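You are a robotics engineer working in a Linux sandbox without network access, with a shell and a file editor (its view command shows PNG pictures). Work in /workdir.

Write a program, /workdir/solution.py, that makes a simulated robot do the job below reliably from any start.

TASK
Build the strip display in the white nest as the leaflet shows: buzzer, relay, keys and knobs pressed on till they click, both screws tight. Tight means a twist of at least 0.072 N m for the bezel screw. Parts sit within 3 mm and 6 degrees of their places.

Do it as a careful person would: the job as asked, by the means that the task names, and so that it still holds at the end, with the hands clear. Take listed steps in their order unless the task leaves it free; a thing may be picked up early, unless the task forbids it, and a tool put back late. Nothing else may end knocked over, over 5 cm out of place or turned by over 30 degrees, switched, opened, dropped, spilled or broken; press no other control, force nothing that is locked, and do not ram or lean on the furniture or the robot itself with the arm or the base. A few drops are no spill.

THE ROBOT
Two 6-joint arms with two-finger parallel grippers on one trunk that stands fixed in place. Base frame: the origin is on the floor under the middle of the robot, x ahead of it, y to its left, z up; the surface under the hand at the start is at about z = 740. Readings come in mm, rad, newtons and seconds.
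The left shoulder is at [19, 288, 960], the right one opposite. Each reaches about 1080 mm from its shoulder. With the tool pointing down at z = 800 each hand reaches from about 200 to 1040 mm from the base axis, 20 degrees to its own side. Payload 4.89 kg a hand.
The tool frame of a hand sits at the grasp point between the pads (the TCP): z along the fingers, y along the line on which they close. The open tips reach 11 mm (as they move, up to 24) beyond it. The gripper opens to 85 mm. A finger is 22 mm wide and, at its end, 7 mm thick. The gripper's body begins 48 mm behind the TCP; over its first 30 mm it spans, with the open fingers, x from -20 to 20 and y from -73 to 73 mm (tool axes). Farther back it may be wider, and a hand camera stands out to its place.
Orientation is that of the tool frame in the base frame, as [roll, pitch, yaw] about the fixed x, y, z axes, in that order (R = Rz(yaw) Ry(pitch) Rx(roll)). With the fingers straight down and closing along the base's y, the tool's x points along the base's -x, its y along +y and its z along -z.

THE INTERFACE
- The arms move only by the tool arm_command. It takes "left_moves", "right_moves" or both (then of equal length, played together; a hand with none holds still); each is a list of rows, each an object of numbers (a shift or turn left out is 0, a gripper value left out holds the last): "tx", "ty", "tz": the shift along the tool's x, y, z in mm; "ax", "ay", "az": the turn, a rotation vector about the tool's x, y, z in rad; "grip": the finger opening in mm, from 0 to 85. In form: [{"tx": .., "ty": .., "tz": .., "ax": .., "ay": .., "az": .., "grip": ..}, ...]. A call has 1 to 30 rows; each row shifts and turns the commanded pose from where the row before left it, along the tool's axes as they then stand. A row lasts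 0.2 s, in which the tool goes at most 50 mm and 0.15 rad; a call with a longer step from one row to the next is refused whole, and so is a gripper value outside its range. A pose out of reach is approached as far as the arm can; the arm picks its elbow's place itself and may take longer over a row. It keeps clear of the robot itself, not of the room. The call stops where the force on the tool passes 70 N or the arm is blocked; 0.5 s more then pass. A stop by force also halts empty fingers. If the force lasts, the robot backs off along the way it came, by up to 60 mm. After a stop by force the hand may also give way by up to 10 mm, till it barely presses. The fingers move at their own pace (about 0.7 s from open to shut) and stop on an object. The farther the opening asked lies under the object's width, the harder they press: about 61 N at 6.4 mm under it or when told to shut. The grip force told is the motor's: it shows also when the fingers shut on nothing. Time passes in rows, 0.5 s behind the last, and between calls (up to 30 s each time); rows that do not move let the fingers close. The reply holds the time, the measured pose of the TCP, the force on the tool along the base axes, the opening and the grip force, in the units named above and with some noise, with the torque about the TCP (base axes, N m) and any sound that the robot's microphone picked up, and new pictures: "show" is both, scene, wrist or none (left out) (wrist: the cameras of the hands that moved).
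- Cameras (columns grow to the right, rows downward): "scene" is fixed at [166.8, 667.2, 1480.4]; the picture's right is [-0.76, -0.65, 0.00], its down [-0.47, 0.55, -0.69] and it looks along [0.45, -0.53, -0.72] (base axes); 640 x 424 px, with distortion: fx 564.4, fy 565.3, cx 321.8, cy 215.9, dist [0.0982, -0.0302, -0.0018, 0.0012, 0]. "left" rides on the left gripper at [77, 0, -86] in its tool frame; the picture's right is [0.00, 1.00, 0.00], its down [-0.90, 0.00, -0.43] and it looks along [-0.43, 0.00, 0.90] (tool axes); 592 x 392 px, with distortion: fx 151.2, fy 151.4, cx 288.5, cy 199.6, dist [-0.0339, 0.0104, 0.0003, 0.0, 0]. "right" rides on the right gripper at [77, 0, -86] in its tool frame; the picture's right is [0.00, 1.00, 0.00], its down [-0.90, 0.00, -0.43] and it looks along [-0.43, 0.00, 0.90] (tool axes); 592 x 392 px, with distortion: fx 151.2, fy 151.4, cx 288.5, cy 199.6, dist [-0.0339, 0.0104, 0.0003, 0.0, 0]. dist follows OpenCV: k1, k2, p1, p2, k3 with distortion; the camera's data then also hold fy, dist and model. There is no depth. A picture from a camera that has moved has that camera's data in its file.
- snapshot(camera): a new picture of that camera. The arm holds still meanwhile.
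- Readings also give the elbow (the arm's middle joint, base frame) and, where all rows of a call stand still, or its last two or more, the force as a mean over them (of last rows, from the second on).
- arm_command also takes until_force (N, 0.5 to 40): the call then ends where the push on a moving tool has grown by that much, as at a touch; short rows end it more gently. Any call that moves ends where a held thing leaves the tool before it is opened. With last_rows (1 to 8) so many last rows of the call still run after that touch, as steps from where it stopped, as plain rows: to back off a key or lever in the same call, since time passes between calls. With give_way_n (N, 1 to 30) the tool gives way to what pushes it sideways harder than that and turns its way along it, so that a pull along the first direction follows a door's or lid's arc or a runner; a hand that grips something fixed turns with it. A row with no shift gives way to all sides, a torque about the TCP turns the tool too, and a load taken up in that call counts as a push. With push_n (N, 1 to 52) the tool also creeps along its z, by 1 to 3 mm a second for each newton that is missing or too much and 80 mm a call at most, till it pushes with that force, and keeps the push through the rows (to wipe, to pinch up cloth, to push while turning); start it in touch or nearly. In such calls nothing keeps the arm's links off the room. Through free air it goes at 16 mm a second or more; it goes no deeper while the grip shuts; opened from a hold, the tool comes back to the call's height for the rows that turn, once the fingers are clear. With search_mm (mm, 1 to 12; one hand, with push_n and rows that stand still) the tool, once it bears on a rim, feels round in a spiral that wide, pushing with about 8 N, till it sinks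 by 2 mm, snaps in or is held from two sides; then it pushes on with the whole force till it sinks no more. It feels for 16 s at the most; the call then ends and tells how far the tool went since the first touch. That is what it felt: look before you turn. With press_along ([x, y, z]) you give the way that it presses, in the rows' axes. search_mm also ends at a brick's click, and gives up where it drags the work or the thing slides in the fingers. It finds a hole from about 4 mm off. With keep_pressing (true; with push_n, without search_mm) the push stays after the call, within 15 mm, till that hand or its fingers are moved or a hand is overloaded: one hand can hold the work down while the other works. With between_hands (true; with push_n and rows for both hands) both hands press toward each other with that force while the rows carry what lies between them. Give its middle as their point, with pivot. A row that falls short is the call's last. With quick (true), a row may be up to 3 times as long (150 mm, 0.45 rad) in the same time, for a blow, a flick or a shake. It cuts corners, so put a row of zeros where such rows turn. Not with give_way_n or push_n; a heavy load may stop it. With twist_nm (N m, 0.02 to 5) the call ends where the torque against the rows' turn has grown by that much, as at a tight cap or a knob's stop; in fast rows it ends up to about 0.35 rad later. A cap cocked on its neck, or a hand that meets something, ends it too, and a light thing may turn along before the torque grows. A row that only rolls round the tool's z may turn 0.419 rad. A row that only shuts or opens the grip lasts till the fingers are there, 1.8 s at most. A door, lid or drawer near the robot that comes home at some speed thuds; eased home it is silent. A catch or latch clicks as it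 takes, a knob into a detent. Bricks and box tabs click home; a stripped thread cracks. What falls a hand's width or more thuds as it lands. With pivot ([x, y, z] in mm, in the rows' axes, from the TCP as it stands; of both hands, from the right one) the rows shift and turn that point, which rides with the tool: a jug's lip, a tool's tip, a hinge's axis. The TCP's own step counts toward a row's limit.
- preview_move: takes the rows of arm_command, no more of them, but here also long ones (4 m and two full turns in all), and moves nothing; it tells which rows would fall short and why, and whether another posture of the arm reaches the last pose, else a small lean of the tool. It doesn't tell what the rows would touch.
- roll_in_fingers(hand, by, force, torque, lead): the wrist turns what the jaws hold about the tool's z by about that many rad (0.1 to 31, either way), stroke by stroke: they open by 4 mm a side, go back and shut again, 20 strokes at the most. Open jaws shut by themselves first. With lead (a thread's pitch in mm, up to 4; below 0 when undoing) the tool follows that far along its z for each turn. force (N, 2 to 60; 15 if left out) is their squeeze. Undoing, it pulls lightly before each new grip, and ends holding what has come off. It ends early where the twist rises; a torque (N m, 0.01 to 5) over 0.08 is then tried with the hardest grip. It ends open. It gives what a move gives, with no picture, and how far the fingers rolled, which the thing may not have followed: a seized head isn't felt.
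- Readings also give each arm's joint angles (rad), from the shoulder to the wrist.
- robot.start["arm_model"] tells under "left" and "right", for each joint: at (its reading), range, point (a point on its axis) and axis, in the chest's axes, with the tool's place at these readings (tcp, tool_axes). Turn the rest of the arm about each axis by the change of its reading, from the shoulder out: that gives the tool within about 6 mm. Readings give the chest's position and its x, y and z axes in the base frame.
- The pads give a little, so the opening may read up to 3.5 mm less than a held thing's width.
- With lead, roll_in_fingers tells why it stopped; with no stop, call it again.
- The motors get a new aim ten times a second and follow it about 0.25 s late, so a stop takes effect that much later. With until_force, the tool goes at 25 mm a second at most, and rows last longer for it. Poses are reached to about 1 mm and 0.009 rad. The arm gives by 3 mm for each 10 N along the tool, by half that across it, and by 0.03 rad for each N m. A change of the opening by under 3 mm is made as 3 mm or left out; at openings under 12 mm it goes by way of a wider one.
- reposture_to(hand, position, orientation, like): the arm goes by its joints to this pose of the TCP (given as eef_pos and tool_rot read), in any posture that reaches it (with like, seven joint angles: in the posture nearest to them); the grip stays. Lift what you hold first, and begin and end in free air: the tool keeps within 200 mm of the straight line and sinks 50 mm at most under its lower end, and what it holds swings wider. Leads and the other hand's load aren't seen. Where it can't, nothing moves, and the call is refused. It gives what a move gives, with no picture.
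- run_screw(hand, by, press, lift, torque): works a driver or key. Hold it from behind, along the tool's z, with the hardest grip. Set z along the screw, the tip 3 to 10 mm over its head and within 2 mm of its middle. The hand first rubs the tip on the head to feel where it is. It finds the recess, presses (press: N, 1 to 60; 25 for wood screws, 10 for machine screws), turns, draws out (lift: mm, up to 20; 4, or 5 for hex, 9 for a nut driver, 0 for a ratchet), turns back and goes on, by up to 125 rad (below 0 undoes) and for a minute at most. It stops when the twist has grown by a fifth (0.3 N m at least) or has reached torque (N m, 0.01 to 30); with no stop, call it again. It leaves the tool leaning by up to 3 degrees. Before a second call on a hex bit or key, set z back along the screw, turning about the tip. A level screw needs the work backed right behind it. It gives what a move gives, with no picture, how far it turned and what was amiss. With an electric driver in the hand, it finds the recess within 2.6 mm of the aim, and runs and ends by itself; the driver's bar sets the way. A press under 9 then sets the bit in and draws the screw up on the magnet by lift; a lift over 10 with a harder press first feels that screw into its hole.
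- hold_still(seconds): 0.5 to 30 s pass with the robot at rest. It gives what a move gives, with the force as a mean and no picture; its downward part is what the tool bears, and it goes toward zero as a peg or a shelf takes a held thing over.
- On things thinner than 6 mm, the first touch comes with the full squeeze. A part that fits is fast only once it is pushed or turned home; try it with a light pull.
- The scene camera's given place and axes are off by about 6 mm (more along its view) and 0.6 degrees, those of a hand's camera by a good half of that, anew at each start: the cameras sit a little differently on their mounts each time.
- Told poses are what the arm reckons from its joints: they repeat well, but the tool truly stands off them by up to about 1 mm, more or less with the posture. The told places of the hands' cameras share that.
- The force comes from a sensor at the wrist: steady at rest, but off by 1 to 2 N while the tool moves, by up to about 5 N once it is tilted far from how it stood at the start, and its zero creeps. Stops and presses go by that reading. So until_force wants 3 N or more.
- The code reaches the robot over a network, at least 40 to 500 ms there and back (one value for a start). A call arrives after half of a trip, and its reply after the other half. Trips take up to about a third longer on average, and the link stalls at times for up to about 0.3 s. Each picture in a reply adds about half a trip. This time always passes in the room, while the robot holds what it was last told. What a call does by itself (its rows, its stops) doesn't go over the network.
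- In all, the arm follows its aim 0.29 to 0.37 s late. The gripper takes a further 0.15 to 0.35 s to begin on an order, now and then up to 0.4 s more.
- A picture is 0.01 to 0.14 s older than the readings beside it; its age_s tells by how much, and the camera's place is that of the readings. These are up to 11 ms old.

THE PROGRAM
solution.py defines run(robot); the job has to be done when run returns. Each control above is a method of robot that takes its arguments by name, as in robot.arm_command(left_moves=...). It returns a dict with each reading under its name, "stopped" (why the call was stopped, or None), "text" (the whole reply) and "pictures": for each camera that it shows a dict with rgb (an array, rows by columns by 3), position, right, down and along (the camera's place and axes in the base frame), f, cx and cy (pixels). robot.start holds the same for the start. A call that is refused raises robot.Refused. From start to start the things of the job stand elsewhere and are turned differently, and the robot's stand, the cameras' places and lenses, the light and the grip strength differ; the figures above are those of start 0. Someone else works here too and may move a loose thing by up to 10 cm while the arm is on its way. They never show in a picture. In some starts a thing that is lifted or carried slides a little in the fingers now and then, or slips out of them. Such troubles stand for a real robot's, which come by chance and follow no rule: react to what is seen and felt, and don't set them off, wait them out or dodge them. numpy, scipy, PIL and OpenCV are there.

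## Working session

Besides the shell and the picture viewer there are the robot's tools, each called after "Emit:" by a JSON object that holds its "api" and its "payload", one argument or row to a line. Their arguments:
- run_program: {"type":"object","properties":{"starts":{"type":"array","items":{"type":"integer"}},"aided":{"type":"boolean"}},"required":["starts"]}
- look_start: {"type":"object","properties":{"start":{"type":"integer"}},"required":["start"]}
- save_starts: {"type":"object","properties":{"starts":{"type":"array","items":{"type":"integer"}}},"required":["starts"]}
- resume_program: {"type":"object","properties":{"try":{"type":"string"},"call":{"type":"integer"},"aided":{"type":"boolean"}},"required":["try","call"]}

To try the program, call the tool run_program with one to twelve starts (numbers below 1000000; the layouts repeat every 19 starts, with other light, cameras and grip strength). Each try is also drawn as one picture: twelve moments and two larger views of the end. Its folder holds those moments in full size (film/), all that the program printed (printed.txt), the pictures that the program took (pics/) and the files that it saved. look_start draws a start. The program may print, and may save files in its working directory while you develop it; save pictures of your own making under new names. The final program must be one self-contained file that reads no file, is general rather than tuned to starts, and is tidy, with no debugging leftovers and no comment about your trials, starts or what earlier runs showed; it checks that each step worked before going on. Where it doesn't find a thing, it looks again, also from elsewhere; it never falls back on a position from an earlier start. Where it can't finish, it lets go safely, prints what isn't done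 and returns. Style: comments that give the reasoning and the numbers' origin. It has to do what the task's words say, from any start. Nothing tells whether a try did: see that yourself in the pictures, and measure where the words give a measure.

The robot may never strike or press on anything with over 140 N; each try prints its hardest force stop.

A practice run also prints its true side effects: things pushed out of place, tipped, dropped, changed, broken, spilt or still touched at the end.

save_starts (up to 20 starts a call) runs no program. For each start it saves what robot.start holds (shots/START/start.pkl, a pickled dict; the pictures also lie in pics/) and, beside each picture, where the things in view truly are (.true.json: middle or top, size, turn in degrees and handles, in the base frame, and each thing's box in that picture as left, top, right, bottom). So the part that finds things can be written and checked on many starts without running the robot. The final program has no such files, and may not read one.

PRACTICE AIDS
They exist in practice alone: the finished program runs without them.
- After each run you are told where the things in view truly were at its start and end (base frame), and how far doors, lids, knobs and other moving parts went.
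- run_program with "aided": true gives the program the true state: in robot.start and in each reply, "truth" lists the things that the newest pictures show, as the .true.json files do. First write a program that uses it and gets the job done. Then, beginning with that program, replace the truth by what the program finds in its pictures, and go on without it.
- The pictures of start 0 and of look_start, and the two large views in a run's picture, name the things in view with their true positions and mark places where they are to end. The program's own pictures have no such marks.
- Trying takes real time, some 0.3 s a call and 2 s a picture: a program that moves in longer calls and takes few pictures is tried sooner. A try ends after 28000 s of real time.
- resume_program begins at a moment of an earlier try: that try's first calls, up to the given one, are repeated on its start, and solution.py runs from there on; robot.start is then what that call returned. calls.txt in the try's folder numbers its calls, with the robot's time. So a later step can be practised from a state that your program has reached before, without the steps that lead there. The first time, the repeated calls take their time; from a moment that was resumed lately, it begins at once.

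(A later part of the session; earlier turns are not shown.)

```bash
cd /workdir && cat dev/s6_hands.py
```

```text
# ----------------------------------------------------------------------------------------------
# Grips
# ----------------------------------------------------------------------------------------------

# A part that stands on its foot: its width between the pads, how high the finger tips stay above its foot, and
# where along its x it may be gripped. The board is gripped by its metal can.
STANDING = {
    "housing": (50.5, 5, (0, -30, 30)), "board": (16.2, 3.5, (2.9,)), "screen": (43, 2, (0, -25, 25)),
    "bezel": (58, 10, (0, -50, 50)), "driver": (42, 173, (0,)), "buzzer": (14, 2, (0, -5, 5)),
    "relay": (13, 2, (0, -4, 4)), "spacer": (12, 4, (0, -5, 5, -7, 7)), "knob": (22.6, 3, (0, -5, 5)),
    **{key: (11, 13, (0, -4, 4)) for key in SWITCHES},
}

# A lying part is set upright by a quarter turn of the hand, from this lean one way to the rest of it the other
# way, where the camera still clears the table.
TILT = math.radians(55)
LEANS = (-0.35, 0.35, -0.55, 0.55, 0.8)     # close to its shoulder, an arm reaches the table only with a leaning hand


@dataclass
class Grip:
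    hold: np.ndarray        # the tool's pose in the part's axes
    width: float
    gap: float              # the opening before and after
    cost: float = 0.0


def pinch(width, low, lean=0.0, shift=0.0):
    """The tool's pose over a spot, closing along y and leaning toward x, with the middle of its tips shifted along
    x and their lowest corner that high. The pads are 21.4 mm wide."""
    return at(shift, 0, low + 10.7 * abs(math.sin(lean))) @ pitched(lean) @ DOWN @ at(z=-tip_length(width) - 0.2)


def turns_of(kind):
    """The turns about its z that leave a standing part the same."""
    steps = {"housing": 1, "board": 1, "bezel": 1, "screen": 2, "relay": 2, "driver": 2}.get(kind, 24)
    return [at(yaw=2 * PI * k / steps) for k in range(steps)]


def footprint(kind, rest):
    """The lowest and the highest corner of the box round a part in that pose."""
    corners = apply(rest, box_points(*SHAPES[kind].bounds, 1000))
    return corners.min(0), corners.max(0)


def plain_grips(thing, awkward=False):
    """Grips from above on a thing as it rests, the better ones first.

    The awkward ones lean, or take a small part endwise or askew; they serve only to move it to a better place."""
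    rest = np.eye(4) if thing.upright else LYING[thing.kind]
    start, end = footprint(thing.kind, rest)
    length, width, _ = end - start
    width, low, shifts = STANDING[thing.kind] if thing.upright else (width, 1.2, (0, -6, 6))
    ways = [(at(shift), 0, width, 0, 0.7 * (shift != shifts[0])) for shift in shifts]
    if awkward:
        ways += [(at(shifts[0]), lean, width, 0, 4 * abs(lean)) for lean in LEANS]
    if awkward and thing.radius > 20:
        ways += [(at(share * length), 0, end[1] - start[1], 0, 2) for share in (-0.3, -0.2, 0.2, 0.3)]
    if awkward and thing.radius < 20 and length != width:
        endwise = at((start + end)[0] / 2, yaw=PI / 2)
        ways += [(endwise, lean, length, 0, 2 + 4 * abs(lean)) for lean in (0, *LEANS)]
        ways += [(endwise @ at(shift), 0, length, 0, 2.5) for shift in (-7, 7)]
        # The pads' edges take its last 7 mm, and turn it straight. A screw's shank is only 4 mm thick, and a pad
        # may ride up on it: that is the last resort.
        for x, side in ((start[0], -1), (end[0], 1)):
            span, cost = (4, 14) if (thing.kind, side) == ("screw", -1) else (width, 4)
            ways += [(at(x - 3.5 * side, yaw=skew) @ at(7.2 * side), 0, span, 8 * abs(skew), cost + 4 * abs(skew))
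                     for skew in (0, -0.25, 0.25, -0.5, 0.5)]
    if thing.on_work:       # higher tips keep off what is round it
        ways += [(raised(place, 2.5), *rest_of_way, cost + 0.5) for place, *rest_of_way, cost in ways]
    yaws = (0,) if thing.upright and len(turns_of(thing.kind)) > 1 else (0, PI)
    # Leaning tips reach deepest at one corner, so that corner is brought to 3 mm from the part's middle.
    grips = [Grip(inv(rest) @ place @ at(yaw=yaw) @ pinch(span, low, lean, np.sign(lean) * (3 - 10.7 * math.cos(lean))),
                  span, span + more + spare, cost + 2 * (spare < 10))
             for place, lean, span, more, cost in ways for yaw in yaws for spare in (10, 5)]
    return sorted(grips, key=lambda grip: grip.cost)


def tilted_grip(kind, standing=False):
    """The grip that turns a lying part upright, or a standing one onto its side. A screw is held by its head.

    On a short part the pads' corners stand out, so that it drops the last 2 or 3 mm."""
    start, end = footprint(kind, LYING[kind])
    width = (end - start)[1]
    hold = inv(LYING[kind]) @ pinch(width, 1, TILT, -7.1 if kind == "screw" else -1.1)
    if standing:
        corner = apply(hold, (10.7, 0, tip_length(width)))[2]
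        hold = hold @ at(max(0, 1 - corner) / hold[2, 0])
    return Grip(hold, width, width + 11)


@dataclass
class Plan:
    arm: Arm
    grip: Grip
    start: np.ndarray       # the part's pose, turned so that the grip applies
    goal: np.ndarray
    cost: float


# ----------------------------------------------------------------------------------------------
# Looking, picking up and setting down
# ----------------------------------------------------------------------------------------------

class Hands:
    """The two arms at work in the room. One works at a time, while the other waits at its home."""

    def __init__(self, robot):
        self.robot = robot
        self.arms = [Arm(robot, "left"), Arm(robot, "right")]
        self.room = Room(self.arms)
        self.troubles, self.chance = 0, np.random.default_rng(0)

    def jitter(self, shape=()):
        """Added to costs: the more troubles a step has had, the more it is tried in other ways."""
        return self.troubles * self.chance.random(shape)

    def by_preference(self):
        return sorted(self.arms, key=lambda arm: (arm.mishaps, arm is not self.arm))

    def go(self, arm, goal, gap=None, look=False, skip=()):
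        """Takes the tool to the goal by a clear way, and the fingers to that opening on the way."""
        if arm is not self.arm:
            self.go(self.arm, self.arm.home)
            self.arm = arm
        legs = self.room.route(arm, goal, arm.gap if gap is None else gap, skip)
        if legs is None:
            # Round the robot's own trunk or a tall thing, the way leads over the middle of the arm's side.
            via = at(560, 210 * arm.sign, 1045) @ DOWN
            if size((arm.aim - via)[:3, 3]) < 5:
                raise Trouble("no clear way")
            first = self.room.route(arm, via, arm.gap, skip)
            if first is None:
                raise Trouble("no clear way")
            arm.follow(sum(first, []))
            return self.go(arm, goal, gap, look, skip)
        up, across, down = legs
        if gap is None or abs(gap - arm.gap) < 2:
            gap = None
        else:
            across += across[-1:] * (6 - len(across))       # the fingers take up to 1.4 s
        return arm.follow(up + across + down, gap, len(up), look)

    def look_at(self, point, height=140.0, arms=None, yaws=None, back=(17, 70), leans=(0, -0.45)):
        """A picture of a point, from a camera that stands at least that high over the table, and so far back."""
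        for arm in arms or self.by_preference():
            gap, now = arm.gap if arm.load else 85, arm.posture(arm.aim[None])[2]
            turns = heading(-arm.aim[:3, 0]) + np.arange(0, 2 * PI, PI / 6) if yaws is None else yaws
            for lift in (0, 25, 55, 100, 160, 230):
                for far, lean in ((far, lean) for lean in leans for far in back):
                    eyes = [at(*point[:2], TABLE + height + lift, yaw) @ at(-far * (1 + lift / height)) for yaw in turns]
                    tools = np.array([eye @ pitched(lean) @ DOWN @ at(*-arm.mount[:3, 3]) for eye in eyes])
                    room = self.room.clearance(arm, tools, gap, travel=True)
                    covers = [thing for thing in self.room.large if thing.distance(point[None])[0] > 0]
                    for k in np.argsort(abs(arm.posture(tools)[2] - now) + self.jitter(len(tools))):
                        if room[k] > 10 and in_sight(point[None], eyes[k][:3, 3], covers)[0]:
                            self.go(arm, tools[k], gap, look=True)
                            return arm.view
        raise Trouble("a place can't be looked at")

    def notice(self, view):
        """Takes in what a picture shows. A large patch that nothing explains means that a large thing has moved."""
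        places = self.room.see(view)
        for thing in [thing for thing in self.room.large if thing.kind in LARGE]:
            if any(thing.distance(np.r_[place, TABLE][None])[0] < 110 for place in places):
                if place_again(thing, view, self.room.things)[1] < 0.45:
                    self.search(thing.kind, thing.middle)

    def search(self, kind, last):
        """Looks over the table, from where a thing of that kind was last outward, until one shows."""
        places = grid((560, 0), (200, 460), 200, TABLE).reshape(-1, 3) + (0, 60, 0)
        places = [np.r_[last[:2], TABLE]] + sorted((place for place in places if inward(self.room.outline, place) > -20),
                                                   key=lambda place: size(place - last))
        for height in (380,) if kind in LARGE else (240, 180):
            views = []
            for place in places:
                try:
                    views.append(self.look_at(place, height, back=(50, 120)))
                except Trouble:
                    continue
                if kind in LARGE:
                    thing = self.room.find_large(kind, views, middle=place, half=240)
                else:
                    self.notice(views[-1])
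                    thing = self.room.nearest(kind, last)
                if thing:
                    return thing
        return None

    def find_again(self, kind, last):
        """Looks for a large thing that isn't where it was: from three sides round that place, then all over."""
        if kind in STANDING:
            views = []
            for shift in ((50, 0, 0), (-50, 70, 0), (-50, -70, 0)):
                try:
                    views.append(self.look_at(np.r_[last[:2], TABLE + 20] + shift, 250))
                except Trouble:
                    continue
            self.room.large = [thing for thing in self.room.large if thing.kind != kind]
            thing = find_fallen(kind, views, self.room.things, last)
            if thing:
                return self.room.add(thing)
        self.search(kind, last)

    def find(self, kind, near, arms=None):
        """A thing of that kind on the table, placed by a picture from close above it."""
        for _ in range(10):
            thing = self.room.nearest(kind, near) or self.search(kind, near)
            if thing is None and self.room.doubts:
                self.room.doubts = []       # there is no other, so the doubted ones get a new chance
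                continue
            if thing is None:
                break
            near = thing.middle
            view = self.look_at(near, max(140, 2 * (near[2] - TABLE) + 125), arms)
            if kind in LARGE:
                pose, quality = place_again(thing, view, self.room.things)
                log("  find", kind, (pose - thing.pose)[:2, 3], round(quality, 2))
                if quality < (0.8 if thing.pose[2, 3] == TABLE else 0.6):
                    self.find_again(kind, near)
                    continue
                thing.pose = pose
                self.notice(view)
                return thing
            self.notice(view)
            thing = min((thing for thing in self.room.small if thing.kind == kind and size(thing.middle - near) < 45),
                        key=lambda thing: (thing.hemmed, size(thing.middle - near)), default=None)
            quality = self.place_small(thing, view) if thing else 0
            if quality > 0.6 or (quality and self.room.doubt(thing)):
                return thing
            if quality:
                self.room.doubts.append((kind, thing.middle))
        raise Trouble(f"no {kind} is found on the table")

    def place_small(self, thing, view):
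        """Finds how a small part rests, and gives how well that fits. What fits in no way is noted as a mere lump."""
        best, best_quality = None, 0.0
        covers = [other for other in self.room.things if other is not thing]
        poses = postures(thing.kind, thing.middle, heading(thing.pose[:3, 0 if thing.upright else 2]))
        # From afar, a part is a few pixels wide and any posture fits: then the likeliest one counts.
        enough = 0.8 if size(thing.middle - view.eye) < 220 else 0.55
        # A patch that was partly hidden is off by some mm.
        for pose in (shifted(pose, (x, y, 0)) for pose in poses for x, y in ((0, 0), (4, 0), (-4, 0), (0, 4), (0, -4))):
            pose, quality = place_again(Thing(thing.kind, pose), view, covers)
            if quality > best_quality + 0.05:
                best, best_quality = pose, quality
            if best_quality > enough:
                break
        log("  find", thing.kind, None if best is None else (best[:3, 3], best[:3, 2]), round(best_quality, 2))
        if best_quality > 0.4:
            thing.pose = best
            return best_quality
        self.room.forget(thing)
        self.room.add(Thing("lump", at(*thing.middle[:2], TABLE), 2 * thing.seen_from))
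        return 0

    def costs(self, arm, grip, poses, thing):
        """What speaks against that grip on a part at each of these poses: the less room, the more."""
        tools = np.array(poses) @ grip.hold
        above = np.array([raised(tool, 45) for tool in tools])
        room = np.min([self.room.clearance(arm, tool, gap, [thing])
                       for tool, gap in ((tools, grip.gap), (tools, grip.width), (above, grip.gap))], 0)
        return np.where(room > 0.8, 10 / np.clip(room, 0.8, 10), np.inf), arm.posture(tools)[2]

    def choose(self, thing, grips, goals, then=None, arms=None):
        """The best way to take a thing to one of the goals, where the grip `then` has to suit it too. Or None."""
        starts = [thing.pose @ turn for turn in (turns_of(thing.kind) if thing.upright else [np.eye(4)])]
        best = None
        for arm in arms or self.by_preference():
            now = arm.posture(arm.aim[None])[2]
            later = self.costs(arm, then, goals, thing)[0] - 1 if then else np.zeros(len(goals))
            for grip in grips:
                fixed = grip.cost + 1.5 * (arm is not self.arm) + 3 * arm.mishaps + self.jitter()
                if best and fixed + 2 >= best.cost - 0.5:
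                    continue
                first, first_roll = self.costs(arm, grip, starts, thing)
                if np.isinf(first).all():
                    continue
                last, last_roll = self.costs(arm, grip, goals, thing)
                # Earlier goals are liked a little better, and so are short turns of the wrist.
                cost = (fixed + (first + 0.12 * abs(first_roll - now))[:, None] + last + later
                        + np.linspace(0, 0.2, len(goals)) + 0.12 * abs(first_roll[:, None] - last_roll))
                cost += self.jitter(cost.shape) / 2
                i, j = np.unravel_index(cost.argmin(), cost.shape)
                if cost[i, j] < (best.cost if best else np.inf):
                    best = Plan(arm, grip, starts[i], goals[j], cost[i, j])
        log("  plan", thing.kind, best and (best.arm.side, round(best.grip.cost, 1), round(best.cost, 1)))
        return best

    def take(self, thing, plan):
        """Picks a thing up as planned, after a second look from just above it: it may have been moved."""
        arm, grip = plan.arm, plan.grip
        thing.pose = plan.start
        for _ in range(3):
            tool = thing.pose @ grip.hold
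            self.go(arm, raised(tool, 60 if thing.kind == "driver" else 20), grip.gap, look=True, skip=[thing])
            pose, quality = place_again(thing, arm.view, self.room.things)
            if thing.on_work:
                pose, quality = thing.pose, 1       # on the work, its edges are lost among the others
            if thing.kind == "screw" and size((pose - thing.pose)[:3, 3]) < 5:
                pose = thing.pose                   # the view from above is the truer
            if thing.upright and len(turns_of(thing.kind)) > 4:
                pose[:3, :3] = thing.pose[:3, :3]   # a round part tells no turn
            moved = size((pose @ grip.hold - tool)[:3, 3] if thing.radius > 20 else (pose - thing.pose)[:3, 3])
            log("  take", thing.kind, (pose - thing.pose)[:2, 3], round(quality, 2))
            if moved > 8 or quality < 0.3:
                raise Trouble(f"the {thing.kind} isn't where it was")
            thing.pose, tool = pose, pose @ grip.hold
            if moved < 3:
                break
        else:
            raise Trouble(f"the {thing.kind} doesn't lie still")
        arm.move(raised(tool, 18), 8)
        tilted = tool[2, 2] > -0.7
        touched = arm.move(raised(tool, 3 * tilted), 2.5, until_force=6)
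        if tilted and not touched:
            # A leaning hand's height is known to a millimetre only, and that would become the part's error
            # sideways: the table itself is the measure.
            touched = arm.feel_down(6.5, 5)
            log("  table", arm.pose[2, 3] - tool[2, 3] + 1, touched, arm.force)
            if abs(arm.pose[2, 3] - tool[2, 3] + 1) < 2:
                thing.pose, touched = raised(thing.pose, arm.pose[2, 3] - tool[2, 3] + 1), False
                arm.move(thing.pose @ grip.hold)
        if touched and arm.pose[2, 3] > tool[2, 3] + 1.5:
            raise Trouble(f"the fingers met something beside the {thing.kind}")
        # 6.4 mm under the width gives the full grip; the housing's thin walls get two thirds of it.
        arm.rest(grip=grip.width - (5.5 if thing.kind == "housing" else 7))
        log("  gap", arm.gap, grip.width, arm.force)
        if not -3.5 < arm.gap - grip.width < 2.5:
            arm.rest(grip=grip.gap)
            raise Trouble(f"the fingers didn't shut on the {thing.kind}")
        hold = inv(arm.pose) @ thing.pose
        hold[1, 3] -= apply(hold, grip.hold[:3, 3])[1]      # the pads draw the part to their middle
        self.room.forget(thing)
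        arm.load, arm.hold, thing.pose = thing, hold, arm.pose @ hold
        arm.rise(80 if thing.kind == "driver" else 16, 8)

    def release(self, arm, gap):
        """Opens the fingers. Gives what they held."""
        thing, arm.load = arm.load, None
        arm.rest(grip=gap)
        return thing

    def set_down(self, arm, goal, gap):
        """Sets the load down on the table at that pose."""
        self.go(arm, raised(goal @ inv(arm.hold), 14))
        arm.feel_down(18)
        log("  down", arm.load.kind, arm.load.pose[:3, 3] - goal[:3, 3], arm.force)
        if arm.load.pose[2, 3] > goal[2, 3] + 8:        # up to that, the load has merely slid down in the fingers
            self.room.add(Thing("lump", at(*goal[:2, 3], TABLE), np.inf))
            raise Trouble("something lies in the way")
        thing = self.release(arm, gap)
        thing.pose, thing.seen_from = goal, np.inf
        self.room.add(thing)
        return thing

    def table_goals(self, thing, upright):
        """Poses at free places on the table for a thing, standing or lying."""
        near = (thing.middle + self.room.get("nest").middle) / 2
        spots = self.room.free_spots(near, 25 + 0.3 * thing.radius)
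        spots = np.vstack([spots[:4], spots[4:100:12]])
        goals = [at(*spot, TABLE, yaw) @ (np.eye(4) if upright else LYING[thing.kind])
                 for spot in spots for yaw in np.arange(0, 2 * PI, PI / 4)]
        foot = box_points(*thing.shape.bounds, 12)
        others = [other for other in self.room.things if other is not thing]
        return [goal for goal in goals if thing.radius < 20 or (
            inward(self.room.outline, apply(goal, foot)).min() > 5
            and all(other.distance(apply(goal, foot)).min() > 10 for other in others))]

    def move_aside(self, thing):
        """Takes a thing that can't be gripped as it should to a place where it can."""
        goals = self.table_goals(thing, thing.upright)
        then = plain_grips(thing)[0] if thing.upright else tilted_grip(thing.kind)
        plan = self.choose(thing, plain_grips(thing, True), goals, then) if goals else None
        if plan is None:
            raise Trouble(f"the {thing.kind} can't be gripped where it is")
        self.take(thing, plan)
        return self.set_down(plan.arm, plan.goal, plan.grip.gap)

    def foot_dimple(self, thing):
        """How plainly a bore shows in a lying part's foot. None where that can't be looked at."""
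        try:
            view = self.look_at(apply(thing.pose, (0, 0, -3)), 72, yaws=[heading(thing.pose[:3, 2])], back=(58,), leans=(-0.5, 0))
        except Trouble:
            return None
        thing.pose = place_again(thing, view, self.room.things)[0]
        covers = [other for other in self.room.things if other is not thing]
        plain = view.shows(apply(thing.pose, grid((0, 0), 3, 6, 0).reshape(-1, 3)), covers, 0).all()
        log("  bore", round(dimple(view, thing.pose, BORED[thing.kind]), 2), view.eye[2] - TABLE, plain)
        return dimple(view, thing.pose, BORED[thing.kind]) if plain and size(thing.middle - view.eye) < 190 else None

    def stand_up(self, thing):
        """Sets a lying part on its foot, or first moves it to where that can be done. Gives the part."""
        if thing.kind in BORED:
            flip = inv(LYING[thing.kind]) @ at(yaw=PI) @ LYING[thing.kind]
            dimples = []
            for _ in range(2):
                thing.pose = thing.pose @ flip
                dimples.append(self.foot_dimple(thing))
                if (dimples[-1] or 0) > 0.3:        # closed ends stay under half of that
                    break
            else:
                other, this = (0.15 if found is None else found for found in dimples)
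                if None in dimples and abs(other - this) < 0.1:
                    return self.move_aside(thing)
                if other > this:
                    thing.pose = thing.pose @ flip
        plan = self.choose(thing, [tilted_grip(thing.kind)], self.table_goals(thing, True))
        if plan is None or inward(self.room.outline, thing.middle) < 20:
            return self.move_aside(thing)
        self.take(thing, plan)
        return self.set_down(plan.arm, plan.goal, plan.grip.gap)

    def upside_down(self, thing):
        """Whether the last picture shows a bore in a standing part's top."""
        if thing.kind not in BORED:
            return False
        found = dimple(self.arm.view, thing.pose @ at(z=thing.shape.bounds[1][2]), BORED[thing.kind])
        log("  top", thing.kind, round(found, 2))
        return found > 0.25

    def lay_down(self, thing):
        """Lays a standing part on its side. Gives the part."""
        plan = self.choose(thing, [tilted_grip(thing.kind, True)], self.table_goals(thing, False))
        if plan is None:
            return self.move_aside(thing)
        self.take(thing, plan)
        return self.set_down(plan.arm, plan.goal, plan.grip.gap)

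    def fetch(self, kind, goals):
        """Picks up a part of that kind so that it can go to one of the goals. Gives the plan."""
        near, arms = goals[0][:3, 3], None
        for _ in range(10):
            thing = self.find(kind, near, arms)
            self.room.doubts.append((kind, thing.middle))       # this stays if a trouble comes between
            arms = None
            if not thing.upright and kind != "screw":
                thing = self.stand_up(thing)
            elif self.upside_down(thing):
                thing = self.lay_down(thing)
            else:
                plan = self.choose(thing, plain_grips(thing) if thing.upright else [tilted_grip(kind)], goals)
                if plan is None or (kind == "screw" and inward(self.room.outline, thing.middle) < 20):
                    thing = self.move_aside(thing)
                elif plan.arm is not self.arm:
                    arms = [plan.arm, self.arm]       # each arm places a thing best by its own camera
                else:
                    self.take(thing, plan)
                    self.room.doubts.pop()
                    return plan
            self.room.doubts.pop()
            near = thing.middle
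        raise Trouble(f"the {kind} didn't come to lie as it should")
```

```bash
cd /workdir && cat dev/s7_job.py
```

```text
# ----------------------------------------------------------------------------------------------
# The job
# ----------------------------------------------------------------------------------------------

@dataclass
class Seat:
    kind: str
    base: str               # what it is placed by
    pose: np.ndarray        # in the base's axes
    entry: float            # off its line, it first meets something this far above its seat
    snaps: bool = False
    part: Thing = None      # once it is put on
    clicked: bool = False   # for a screw: the driver's clutch has clicked on it

    @property
    def name(self):
        return f"the {self.kind} at {self.pose[0, 3]:.0f}, {self.pose[1, 3]:.0f} mm from the strip's middle"


TIGHT = 0.072


def leaflet_seats():
    """The parts' seats in the leaflet's order.

    The white key comes last of the keys, or the fingers would find no room for the others. A screw is let go with
    its tip 3 mm into its boss, and slides on down to the thread."""
    return [
        Seat("housing", "nest", at(z=NEST_TOP), 5), Seat("board", "housing", at(z=8.7), 19.5),
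        Seat("buzzer", "board", at(BUZZER_PEG, 0, 2), 5.5, True), Seat("relay", "board", at(RELAY_PEG, 0, 2), 5, True),
        *(Seat(key, "board", at(x, y, 4.3), 6.5, True) for key, (x, y) in SWITCHES.items()),
        *(Seat("spacer", "housing", at(x, y, 10.7), 17.5) for x, y in PINS),
        Seat("screen", "housing", at(SCREEN_X, 0, 22), 6), Seat("bezel", "housing", at(z=8.2), 35),
        *(Seat("screw", "bezel", at(x, 0, 18.8), 6) for x in (-SCREW_X, SCREW_X)),
        *(Seat("knob", "bezel", at(x, 0, 25.4), 9.6, True) for x in (-SHAFT_X, SHAFT_X)),
    ]


class Job(Hands):
    def __init__(self, robot):
        super().__init__(robot)
        self.work_views = []        # the last pictures of the work as it should be
        self.driver_rest = None     # how the driver stood in its block

    def survey(self):
        """Finds the table and the things on it, and calibrates both hands."""
        views = []
        for arm in self.arms:
            arm.aim, arm.offset = shifted(arm.aim, arm.offset), np.zeros(3)
        for arm in self.arms:       # the tallest thing, the leaflet, ends 265 mm above the table
            arm.move(at(*arm.aim[:2, 3], max(arm.aim[2, 3], 1045)) @ DOWN, grip=85)
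            arm.move(arm.home)
        for arm in self.arms:
            for x, y in ((700, 400), (700, 130), (430, 130), (430, 420)):
                arm.move(at(x, arm.sign * y, 1045) @ DOWN, look=True)
                views.append(arm.view)
            arm.move(arm.home)
        self.map_room(views)
        for arm in self.arms[::-1]:
            self.calibrate(arm, first=arm is self.arms[1])
        nest = self.room.built[0]
        self.map_room(views, nest)

    def map_room(self, views, nest=None):
        room = self.room
        room.outline, room.large, room.small, room.built = find_table(views), [], [], [nest] if nest else []
        for kind in LARGE:
            if not room.get(kind):
                room.find_large(kind, views)
        for kind in LARGE:
            if not room.get(kind) and not self.search(kind, np.array([560, 0, TABLE])) and kind in ("nest", "block"):
                raise Stuck(f"the {kind} isn't found")
        if not nest:
            room.built = [room.get("nest")]
            room.large.remove(room.built[0])
        for view in views:
            room.see(view)
        log("room", [(t.kind, *t.middle[:2].round().tolist()) for t in room.things])

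    def calibrate(self, arm, first):
        """Finds how the camera sits on the hand, from five pictures of the empty nest and a touch on it.

        The first arm places the nest; what the other sees differently becomes that arm's offset."""
        nest = self.room.built[0]
        yaw = heading(nest.pose[:3, 0])
        views = []
        for along, turn, height in ((-80, 1, 150), (80, 1, 150), (40, 0, 150), (0, 1, 215), (-40, 2, 150)):
            yaws = yaw + turn * PI / 2 + np.array([0, -0.3, 0.3])
            for share in (1, 0):
                try:
                    views.append(self.look_at(apply(nest.pose, (share * along, 0, 14)), height, [arm], yaws, leans=(0,)))
                    break
                except Trouble:
                    continue
        self.go(arm, nest.pose @ at(z=NEST_TOP + 8 + tip_length(0), yaw=PI / 2) @ DOWN, gap=0)
        if not arm.feel_down(14, 5) or len(views) < 3:
            raise Trouble("the nest can't be felt and seen")
        low = arm.pose[2, 3] - tip_length(0) - NEST_TOP - TABLE

        def scene(values, guess):
            mount, pose = guess @ frame(values[:3], values[3:6]), shifted(nest.pose, (*values[6:8], low))
            return [(view, nest.shape, inv(view.tool @ mount) @ pose @ at(yaw=values[8]), [(view.hand, inv(mount))])
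                    for view in views]

        # A camera sits up to 10 mm off along its view: too far for one fit to be sure of the right edges.
        guesses = [TOLD_MOUNT @ at(z=z) for z in (0, -7, 7)]
        fits = [fit(partial(scene, guess=guess), [4, 4, 4, 0.01, 0.01, 0.01, 10, 10, 0.05], (12, 12, 8, 8, 5, 3, 2, 1.5))
                for guess in guesses]
        found, guess = max(zip(fits, guesses), key=lambda pair: pair[0].share)
        log("calibration", arm.side, found.values[:3], 1000 * found.values[3:6], found.values[6:], low, found.share, len(views))
        if found.share < 0.85:
            arm.rise(30)
            raise Trouble("the nest's edges don't fit its pictures")
        arm.mount = guess @ frame(found.values[:3], found.values[3:6])
        if first:
            nest.pose = shifted(nest.pose, (*found.values[6:8], 0)) @ at(yaw=found.values[8])
        arm.offset = np.r_[(0, 0) if first else found.values[6:8], low]
        arm.aim = shifted(arm.aim, -arm.offset)
        arm.rise(30)

    def sight_work(self, view):
        """Places the work anew by a picture. Gives whether enough of it shows.

        It has a millimetre of play in the nest. Each fit starts from the middle of that, so errors don't add up."""
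        nest, *work = self.room.built
        centring = nest.pose @ at(z=NEST_TOP) @ inv(work[0].pose) if work else np.eye(4)
        work = work or [nest]
        before = [thing.pose for thing in work]
        for thing in work:
            thing.pose = centring @ thing.pose
        motion, found = align([thing for thing in work if thing.kind in LARGE], [view], self.room.things,
                              on_plane(1, 0.008), (3, 2, 1.5, 1.5))
        motion[2, 3] = 0
        log("  work", found.values[:3], round(1000 * found.values[5], 1), round(found.share, 2), found.count)
        shows = found.share > 0.4 and found.count > 60 and size(found.values[:2]) < 3
        for thing, pose in zip(work, before):
            thing.pose = motion @ thing.pose if shows else pose
        return shows

    def sight_load(self, arm):
        """Places a large load anew in the fingers. The pads fix it sideways; it may slide down and swing."""
        best, best_score = None, 0.65
        pads = arm.pose @ at(z=tip_length(arm.gap) - 4)
        for swing, slide in product((0, -0.08, 0.08, -0.16, 0.16), (0, 4, 8, 12)):
            thing = Thing(arm.load.kind, raised(pads @ pitched(swing) @ inv(pads) @ arm.load.pose, -slide))
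            motion, found = align([thing], [arm.view], [], (1.5, 0.5, 2, 0.005, 0.03, 0.02), (3, 2.5, 1.5, 1.5), arm.pose)
            score = found.share - 0.003 * slide - 0.5 * abs(swing)      # the likelier pose wins a near tie
            if score > best_score:
                log("  load", thing.kind, swing, slide, found.values[:3], 1000 * found.values[3:], round(found.share, 2), found.count)
                best, best_score = motion @ thing.pose, score
            if best_score > 0.88:
                break
        if best is None:
            raise Trouble(f"the {arm.load.kind} has slid in the fingers")
        arm.load.pose, arm.hold = best, inv(arm.pose) @ best

    def lower_into(self, arm, seat, local):
        """Brings the load down onto its seat, at that pose in the base's axes. Feels for it where it sticks."""
        base, large = self.room.get(seat.base), arm.load.radius > 20

        def over(height):
            return raised(base.pose @ local @ inv(arm.hold), seat.entry + height)

        def stands_high():
            return arm.load.pose[2, 3] - (base.pose @ local)[2, 3] > (3 if seat.snaps else 2)

        if large:
            # A large part hides the work, so that is looked at from beside it.
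            side = base.pose[:3, 1] * np.sign((arm.load.middle - base.middle) @ base.pose[:3, 1])
            for shift in (80 * side, -80 * side):
                if self.room.route(arm, shifted(over(13), shift), arm.gap):
                    self.go(arm, shifted(over(13), shift), look=True)
                    self.sight_work(arm.view)
                    self.sight_load(arm)
                    break
        for _ in range(2):
            self.go(arm, over(13), look=True)
            if large:
                self.sight_load(arm)
            if not self.sight_work(arm.view) and not large:
                raise Trouble("the work doesn't show as it should")
            arm.move(over(7), 4)
            arm.feel_down(seat.entry + 8.5, 8 if large else 6)
            log("  at", (inv(base.pose @ local) @ arm.load.pose)[:3, 3], arm.force)
            if stands_high() and large:
                arm.push(10)
                log("  at", (inv(base.pose @ local) @ arm.load.pose)[:3, 3], arm.force)
            if stands_high():
                arm.push(10, search_mm=3)
                log("  searched", (inv(base.pose @ local) @ arm.load.pose)[:3, 3])
            if seat.snaps and not arm.clicked and not stands_high():
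                arm.push(0.75 * arm.squeeze)        # pushed harder than it is gripped, a part slides in the fingers
            if (seat.snaps and arm.clicked) or not stands_high():
                return
            arm.rise(over(13)[2, 3] - arm.aim[2, 3], 8)
        raise Trouble(f"the {seat.kind} doesn't go onto its seat")

    def press_home(self, arm, thing):
        """Presses on a part's top with the shut finger tips, which can't slip as a grip does."""
        grip = Grip(pinch(0, thing.shape.bounds[1][2] + 1), 0, 0)
        poses = [thing.pose @ turn for turn in turns_of("knob")]
        cost, roll = self.costs(arm, grip, poses, thing)
        tool = poses[np.argmin(np.minimum(cost, 20) + 0.12 * abs(roll - arm.posture(arm.aim[None])[2]))] @ grip.hold
        self.go(arm, raised(tool, 8), gap=0)
        arm.feel_down(11)
        for force in (30, 50):      # push fits take 45 N at most
            if not arm.clicked:
                arm.push(force, 8)
        log("  pressed", arm.clicked, arm.pose[2, 3] - tool[2, 3] + 1, arm.force)
        arm.rise(30, 5, until_force=30)     # after a hard push, the arm may end up to 16 mm short of its aim
        arm.resume()

    def look_over_work(self):
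        """Two pictures of the whole work, from above its two halves."""
        nest = self.room.built[0]
        yaws = heading(nest.pose[:3, 1]) + np.array([0, PI, -0.4, 0.4, PI - 0.4, PI + 0.4])
        ends = sorted((apply(nest.pose, (x, 0, 30)) for x in (-55, 55)), key=lambda end: size(end - self.arm.aim[:3, 3]))
        return [self.look_at(end, 175, yaws=yaws) for end in ends]

    def sits(self, thing, views):
        """Whether the pictures show a part where it was put."""
        if thing.radius < 20:
            self.sight_work(min(views, key=lambda view: size(view.eye - thing.middle)))
        motion, found = align([thing], views, self.room.things, (1.5, 1.5, 1.5, 0.03, 0.01, 0.02), axes=thing.pose)
        moved = apply(motion, thing.middle) - thing.middle
        log("  inspect", thing.kind, moved, 1000 * found.values[3:], round(found.share, 2), found.count)
        if thing.radius < 20:
            return found.share > 0.55 and size(moved) < 3
        if found.share < 0.7 or size(apply(motion, thing.corners) - thing.corners).max() > 3.5:
            return False
        thing.pose = shifted(thing.pose, (*moved[:2], 0)) @ at(yaw=found.values[5])
        return True

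    def put_on(self, seat):
        base = self.room.get(seat.base)
        plan = self.fetch(seat.kind, [base.pose @ seat.pose @ turn for turn in turns_of(seat.kind)])
        arm, local = plan.arm, inv(base.pose) @ plan.goal
        arm.sounds = ""
        self.lower_into(arm, seat, local)
        seat.part = self.release(arm, plan.grip.gap)
        seat.part.pose = base.pose @ local @ at(z=-5 * (seat.kind == "screw"))
        self.room.built.append(seat.part)

    def install(self, seat):
        """Puts a part on and checks it. Called again after a trouble, it goes on from where it was."""
        if seat.part is None:
            self.put_on(seat)
        if seat.snaps and not seat.clicked:
            if not self.arm.clicked:
                self.press_home(self.arm, seat.part)
            seat.clicked = self.arm.clicked
        views = self.look_over_work()
        if not (self.sits(seat.part, views) and not seat.snaps or seat.clicked):
            self.room.forget(seat.part)
            self.arm.lost, seat.part = seat.part, None
            raise Trouble(f"the {seat.kind} doesn't sit as it should")
        self.work_views = views
        for view in views:
            self.notice(view)

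    def take_driver(self, holes):
        """Picks up the electric driver with a hand that can take it to these holes."""
        block, driver = self.room.get("block"), self.room.get("driver")
        view = self.look_at(driver.middle + (0, 0, 110), 340, self.arms[::-1], back=(60,))
        block.pose, quality = place_again(block, view, self.room.things)
        log("  block", block.pose[:3, 3], quality)
        if quality < 0.6:
            self.search("block", block.middle)
            raise Trouble("the tool block isn't where it was")
        driver.pose = at(*apply(block.pose, (-DRIVER_X, 0, DRIVER_TIP)), heading(driver.pose[:3, 0]))
        driver.pose, quality = place_again(driver, view, self.room.things)
        log("  driver", driver.pose[:3, 3], quality)
        grips = [Grip(plain_grips(driver)[0].hold, 42, 62)]
        plans = [[self.choose(driver, grips, [hole @ turn for turn in turns_of("knob")], arms=[arm]) for hole in holes]
                 for arm in self.arms]
        if not any(map(all, plans)):
            raise Stuck("no hand can take the driver to the screws")
        self.take(driver, min(filter(all, plans), key=lambda both: sum(plan.cost for plan in both))[0])
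        self.driver_rest = at(-DRIVER_X, yaw=round(heading((inv(block.pose) @ driver.pose)[:3, 0]) / PI) * PI)

    def aim_driver(self, arm, place, height):
        """Takes the driver, upright, to that height over a place, and places it anew in the fingers."""
        grip, poses = Grip(inv(arm.hold), 42, 42), [at(*place) @ turn for turn in turns_of("knob")]
        cost, roll = self.costs(arm, grip, [raised(pose, height) for pose in poses], arm.load)
        pose = poses[np.argmin(np.minimum(cost, 20) + abs(roll - arm.posture(arm.aim[None])[2]) + abs(roll) / 2)]
        self.go(arm, raised(pose, height) @ inv(arm.hold), look=True)
        self.sight_load(arm)
        return pose

    def drive(self, arm, screw):
        """Drives a screw in till the driver's clutch clicks. Gives whether it is tight.

        The twist that stays on the bit is at most what the clutch let through, and it fades. Where it doesn't
        prove the screw tight, the clutch has to click a second time."""
        head, clicks = apply(screw.pose, (0, 0, 20)), 0
        for shift in (0, 0, 2, -2):        # the tip's place is least sure toward the camera
            pose = self.aim_driver(arm, head, 16)
            arm.move(raised(pose, 5 - 5 * clicks) @ inv(arm.hold) @ at(shift), 4)
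            slack, arm.sounds = arm.twist(), ""
            # The clutch lets go at about 0.09 N m; the limit given lies above that, and only guards the thread.
            arm.take(self.robot.run_screw(hand=arm.side, by=60, press=10, lift=4, torque=0.12))
            arm.resume()
            loaded = arm.moment[2]
            # The screw goes 5 mm down, and the bit 3 mm into its head.
            clicks += arm.clicked and arm.load.pose[2, 3] < head[2] - 5
            log("  screw", arm.reply["stopped"], arm.sounds, slack, loaded, arm.force, arm.load.pose[:3, 3] - head, arm.reply["clock"])
            # The twist jams the bit in the head, and it would lift the work: turn back first.
            for _ in range(3):
                if arm.moment[2] - slack > 0.03:
                    arm.move(arm.aim @ at(yaw=-0.009))
                    arm.rest(3)
            arm.rise(10, 1.5)
            twist = loaded - (slack + arm.twist()) / 2      # the sensor's zero creeps
            log("  twist", twist, arm.moment[2], arm.force)
            arm.rise(15, 5)
            if clicks > (twist < TIGHT):
                print(f"A screw is tight: the clutch has clicked, and {twist:.3f} N m stayed on the bit.")
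                return True
        return False

    def put_driver_back(self, arm):
        """Stands the driver in its hole in the block again, turned as it was."""
        block = self.room.get("block")

        def over(height):
            return raised(block.pose @ self.driver_rest, height) @ inv(arm.hold)

        self.go(arm, over(84), look=True)
        self.sight_load(arm)
        block.pose, quality = place_again(block, arm.view, self.room.things)
        log("  block", block.pose[:3, 3], quality)
        arm.move(over(76), 4)
        if arm.feel_down(12):
            log("  on block", (inv(block.pose) @ arm.load.pose)[:3, 3])
            arm.push(6, search_mm=4)
        for _ in range(3):      # the shaft rubs in its hole, and that may end a move early
            if not arm.move(over(DRIVER_TIP + 6), 4, until_force=8):
                break
        arm.feel_down(10)
        log("  driver back", (inv(block.pose) @ arm.load.pose)[:3, 3], arm.force)
        if arm.load.pose[2, 3] > TABLE + DRIVER_TIP + 12:
            arm.rise(over(84)[2, 3] - arm.aim[2, 3], 8)
            raise Trouble("the driver doesn't go into its hole")
        self.room.add(self.release(arm, 62))

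    def tighten(self, seats):
        loose = [seat for seat in seats if seat.kind == "screw" and not seat.clicked]
        if loose:
            self.take_driver([raised(seat.part.pose, 28) for seat in loose])
            for seat in loose:
                seat.clicked = self.drive(self.arm, seat.part)
                seat.part.pose = raised(seat.part.pose, -5 * seat.clicked)
            self.put_driver_back(self.arm)
        if not all(seat.clicked for seat in loose):
            raise Trouble("a screw isn't tight")

    def recover(self, lost):
        """Finds a part that has gone astray. A small one that lies on the work is taken off it."""
        if lost.radius > 20:
            return self.find_again(lost.kind, lost.middle)
        nest = self.room.built[0]
        self.room.small = [thing for thing in self.room.small if not thing.on_work]
        if nest.distance(np.r_[lost.middle[:2], TABLE][None])[0] < 150:
            pairs = []
            for view in self.work_views:
                self.go(view.arm, view.tool, 85, look=True)
                pairs.append((view, view.arm.view))
            stray = find_stray(lost.kind, pairs, nest)
            if stray:
                log("  stray", stray.middle, stray.pose[:3, 2])
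                self.room.add(stray)
                return self.move_aside(stray)
        self.notice(self.look_at(lost.middle, 240))

    def let_go(self, arm):
        """Empties a hand: the driver goes back into its block, a part down on a free place."""
        arm.rise(20, 10)
        if arm.load.kind == "driver":
            return self.put_driver_back(arm)
        thing = arm.load
        grip = Grip(inv(arm.hold), arm.gap, arm.gap + 10)
        goals = self.table_goals(thing, thing.upright and thing.kind != "screw")
        order = np.argsort(self.costs(arm, grip, goals, thing)[0] + self.jitter(len(goals)))
        clear = (k for k in order[:12] if self.room.route(arm, raised(goals[k] @ inv(arm.hold), 14), arm.gap))
        self.set_down(arm, goals[next(clear, order[0])], grip.gap)

    def attempt(self, step, *arguments):
        """Does a step. After a trouble, it first sets things right and then tries again."""
        for arm in self.arms:
            arm.mishaps = 0
        for self.troubles in range(10):
            try:
                for arm in self.arms:
                    if arm.load:
                        self.let_go(arm)
                    if arm.lost:
                        self.recover(arm.lost)
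                        arm.lost = None
                return step(*arguments)
            except Trouble as trouble:
                print(f"Again, since {trouble}.")
        raise Stuck("it went wrong ten times")


def run(robot):
    job, seats = Job(robot), leaflet_seats()
    steps = [("the survey", job.survey)] + [(seat.name, job.install, seat) for seat in seats]
    steps.insert(-2, ("tightening the screws", job.tighten, seats))     # before the two knobs
    try:
        while steps:
            log("STEP", steps[0][0], job.arm.reply["clock"])
            job.attempt(*steps[0][1:])
            steps.pop(0)
        print("The strip display is built.")
    except (Stuck, robot.Refused) as why:
        print(f"Stopped, since {why}. Not done: {steps[0][0]}, and the {len(steps) - 1} steps after it.")
    try:
        job.attempt(lambda: job.go(job.arm, job.arm.home, gap=85))
    except (Stuck, robot.Refused) as why:
        print(f"The hand isn't clear, since {why}.")
```

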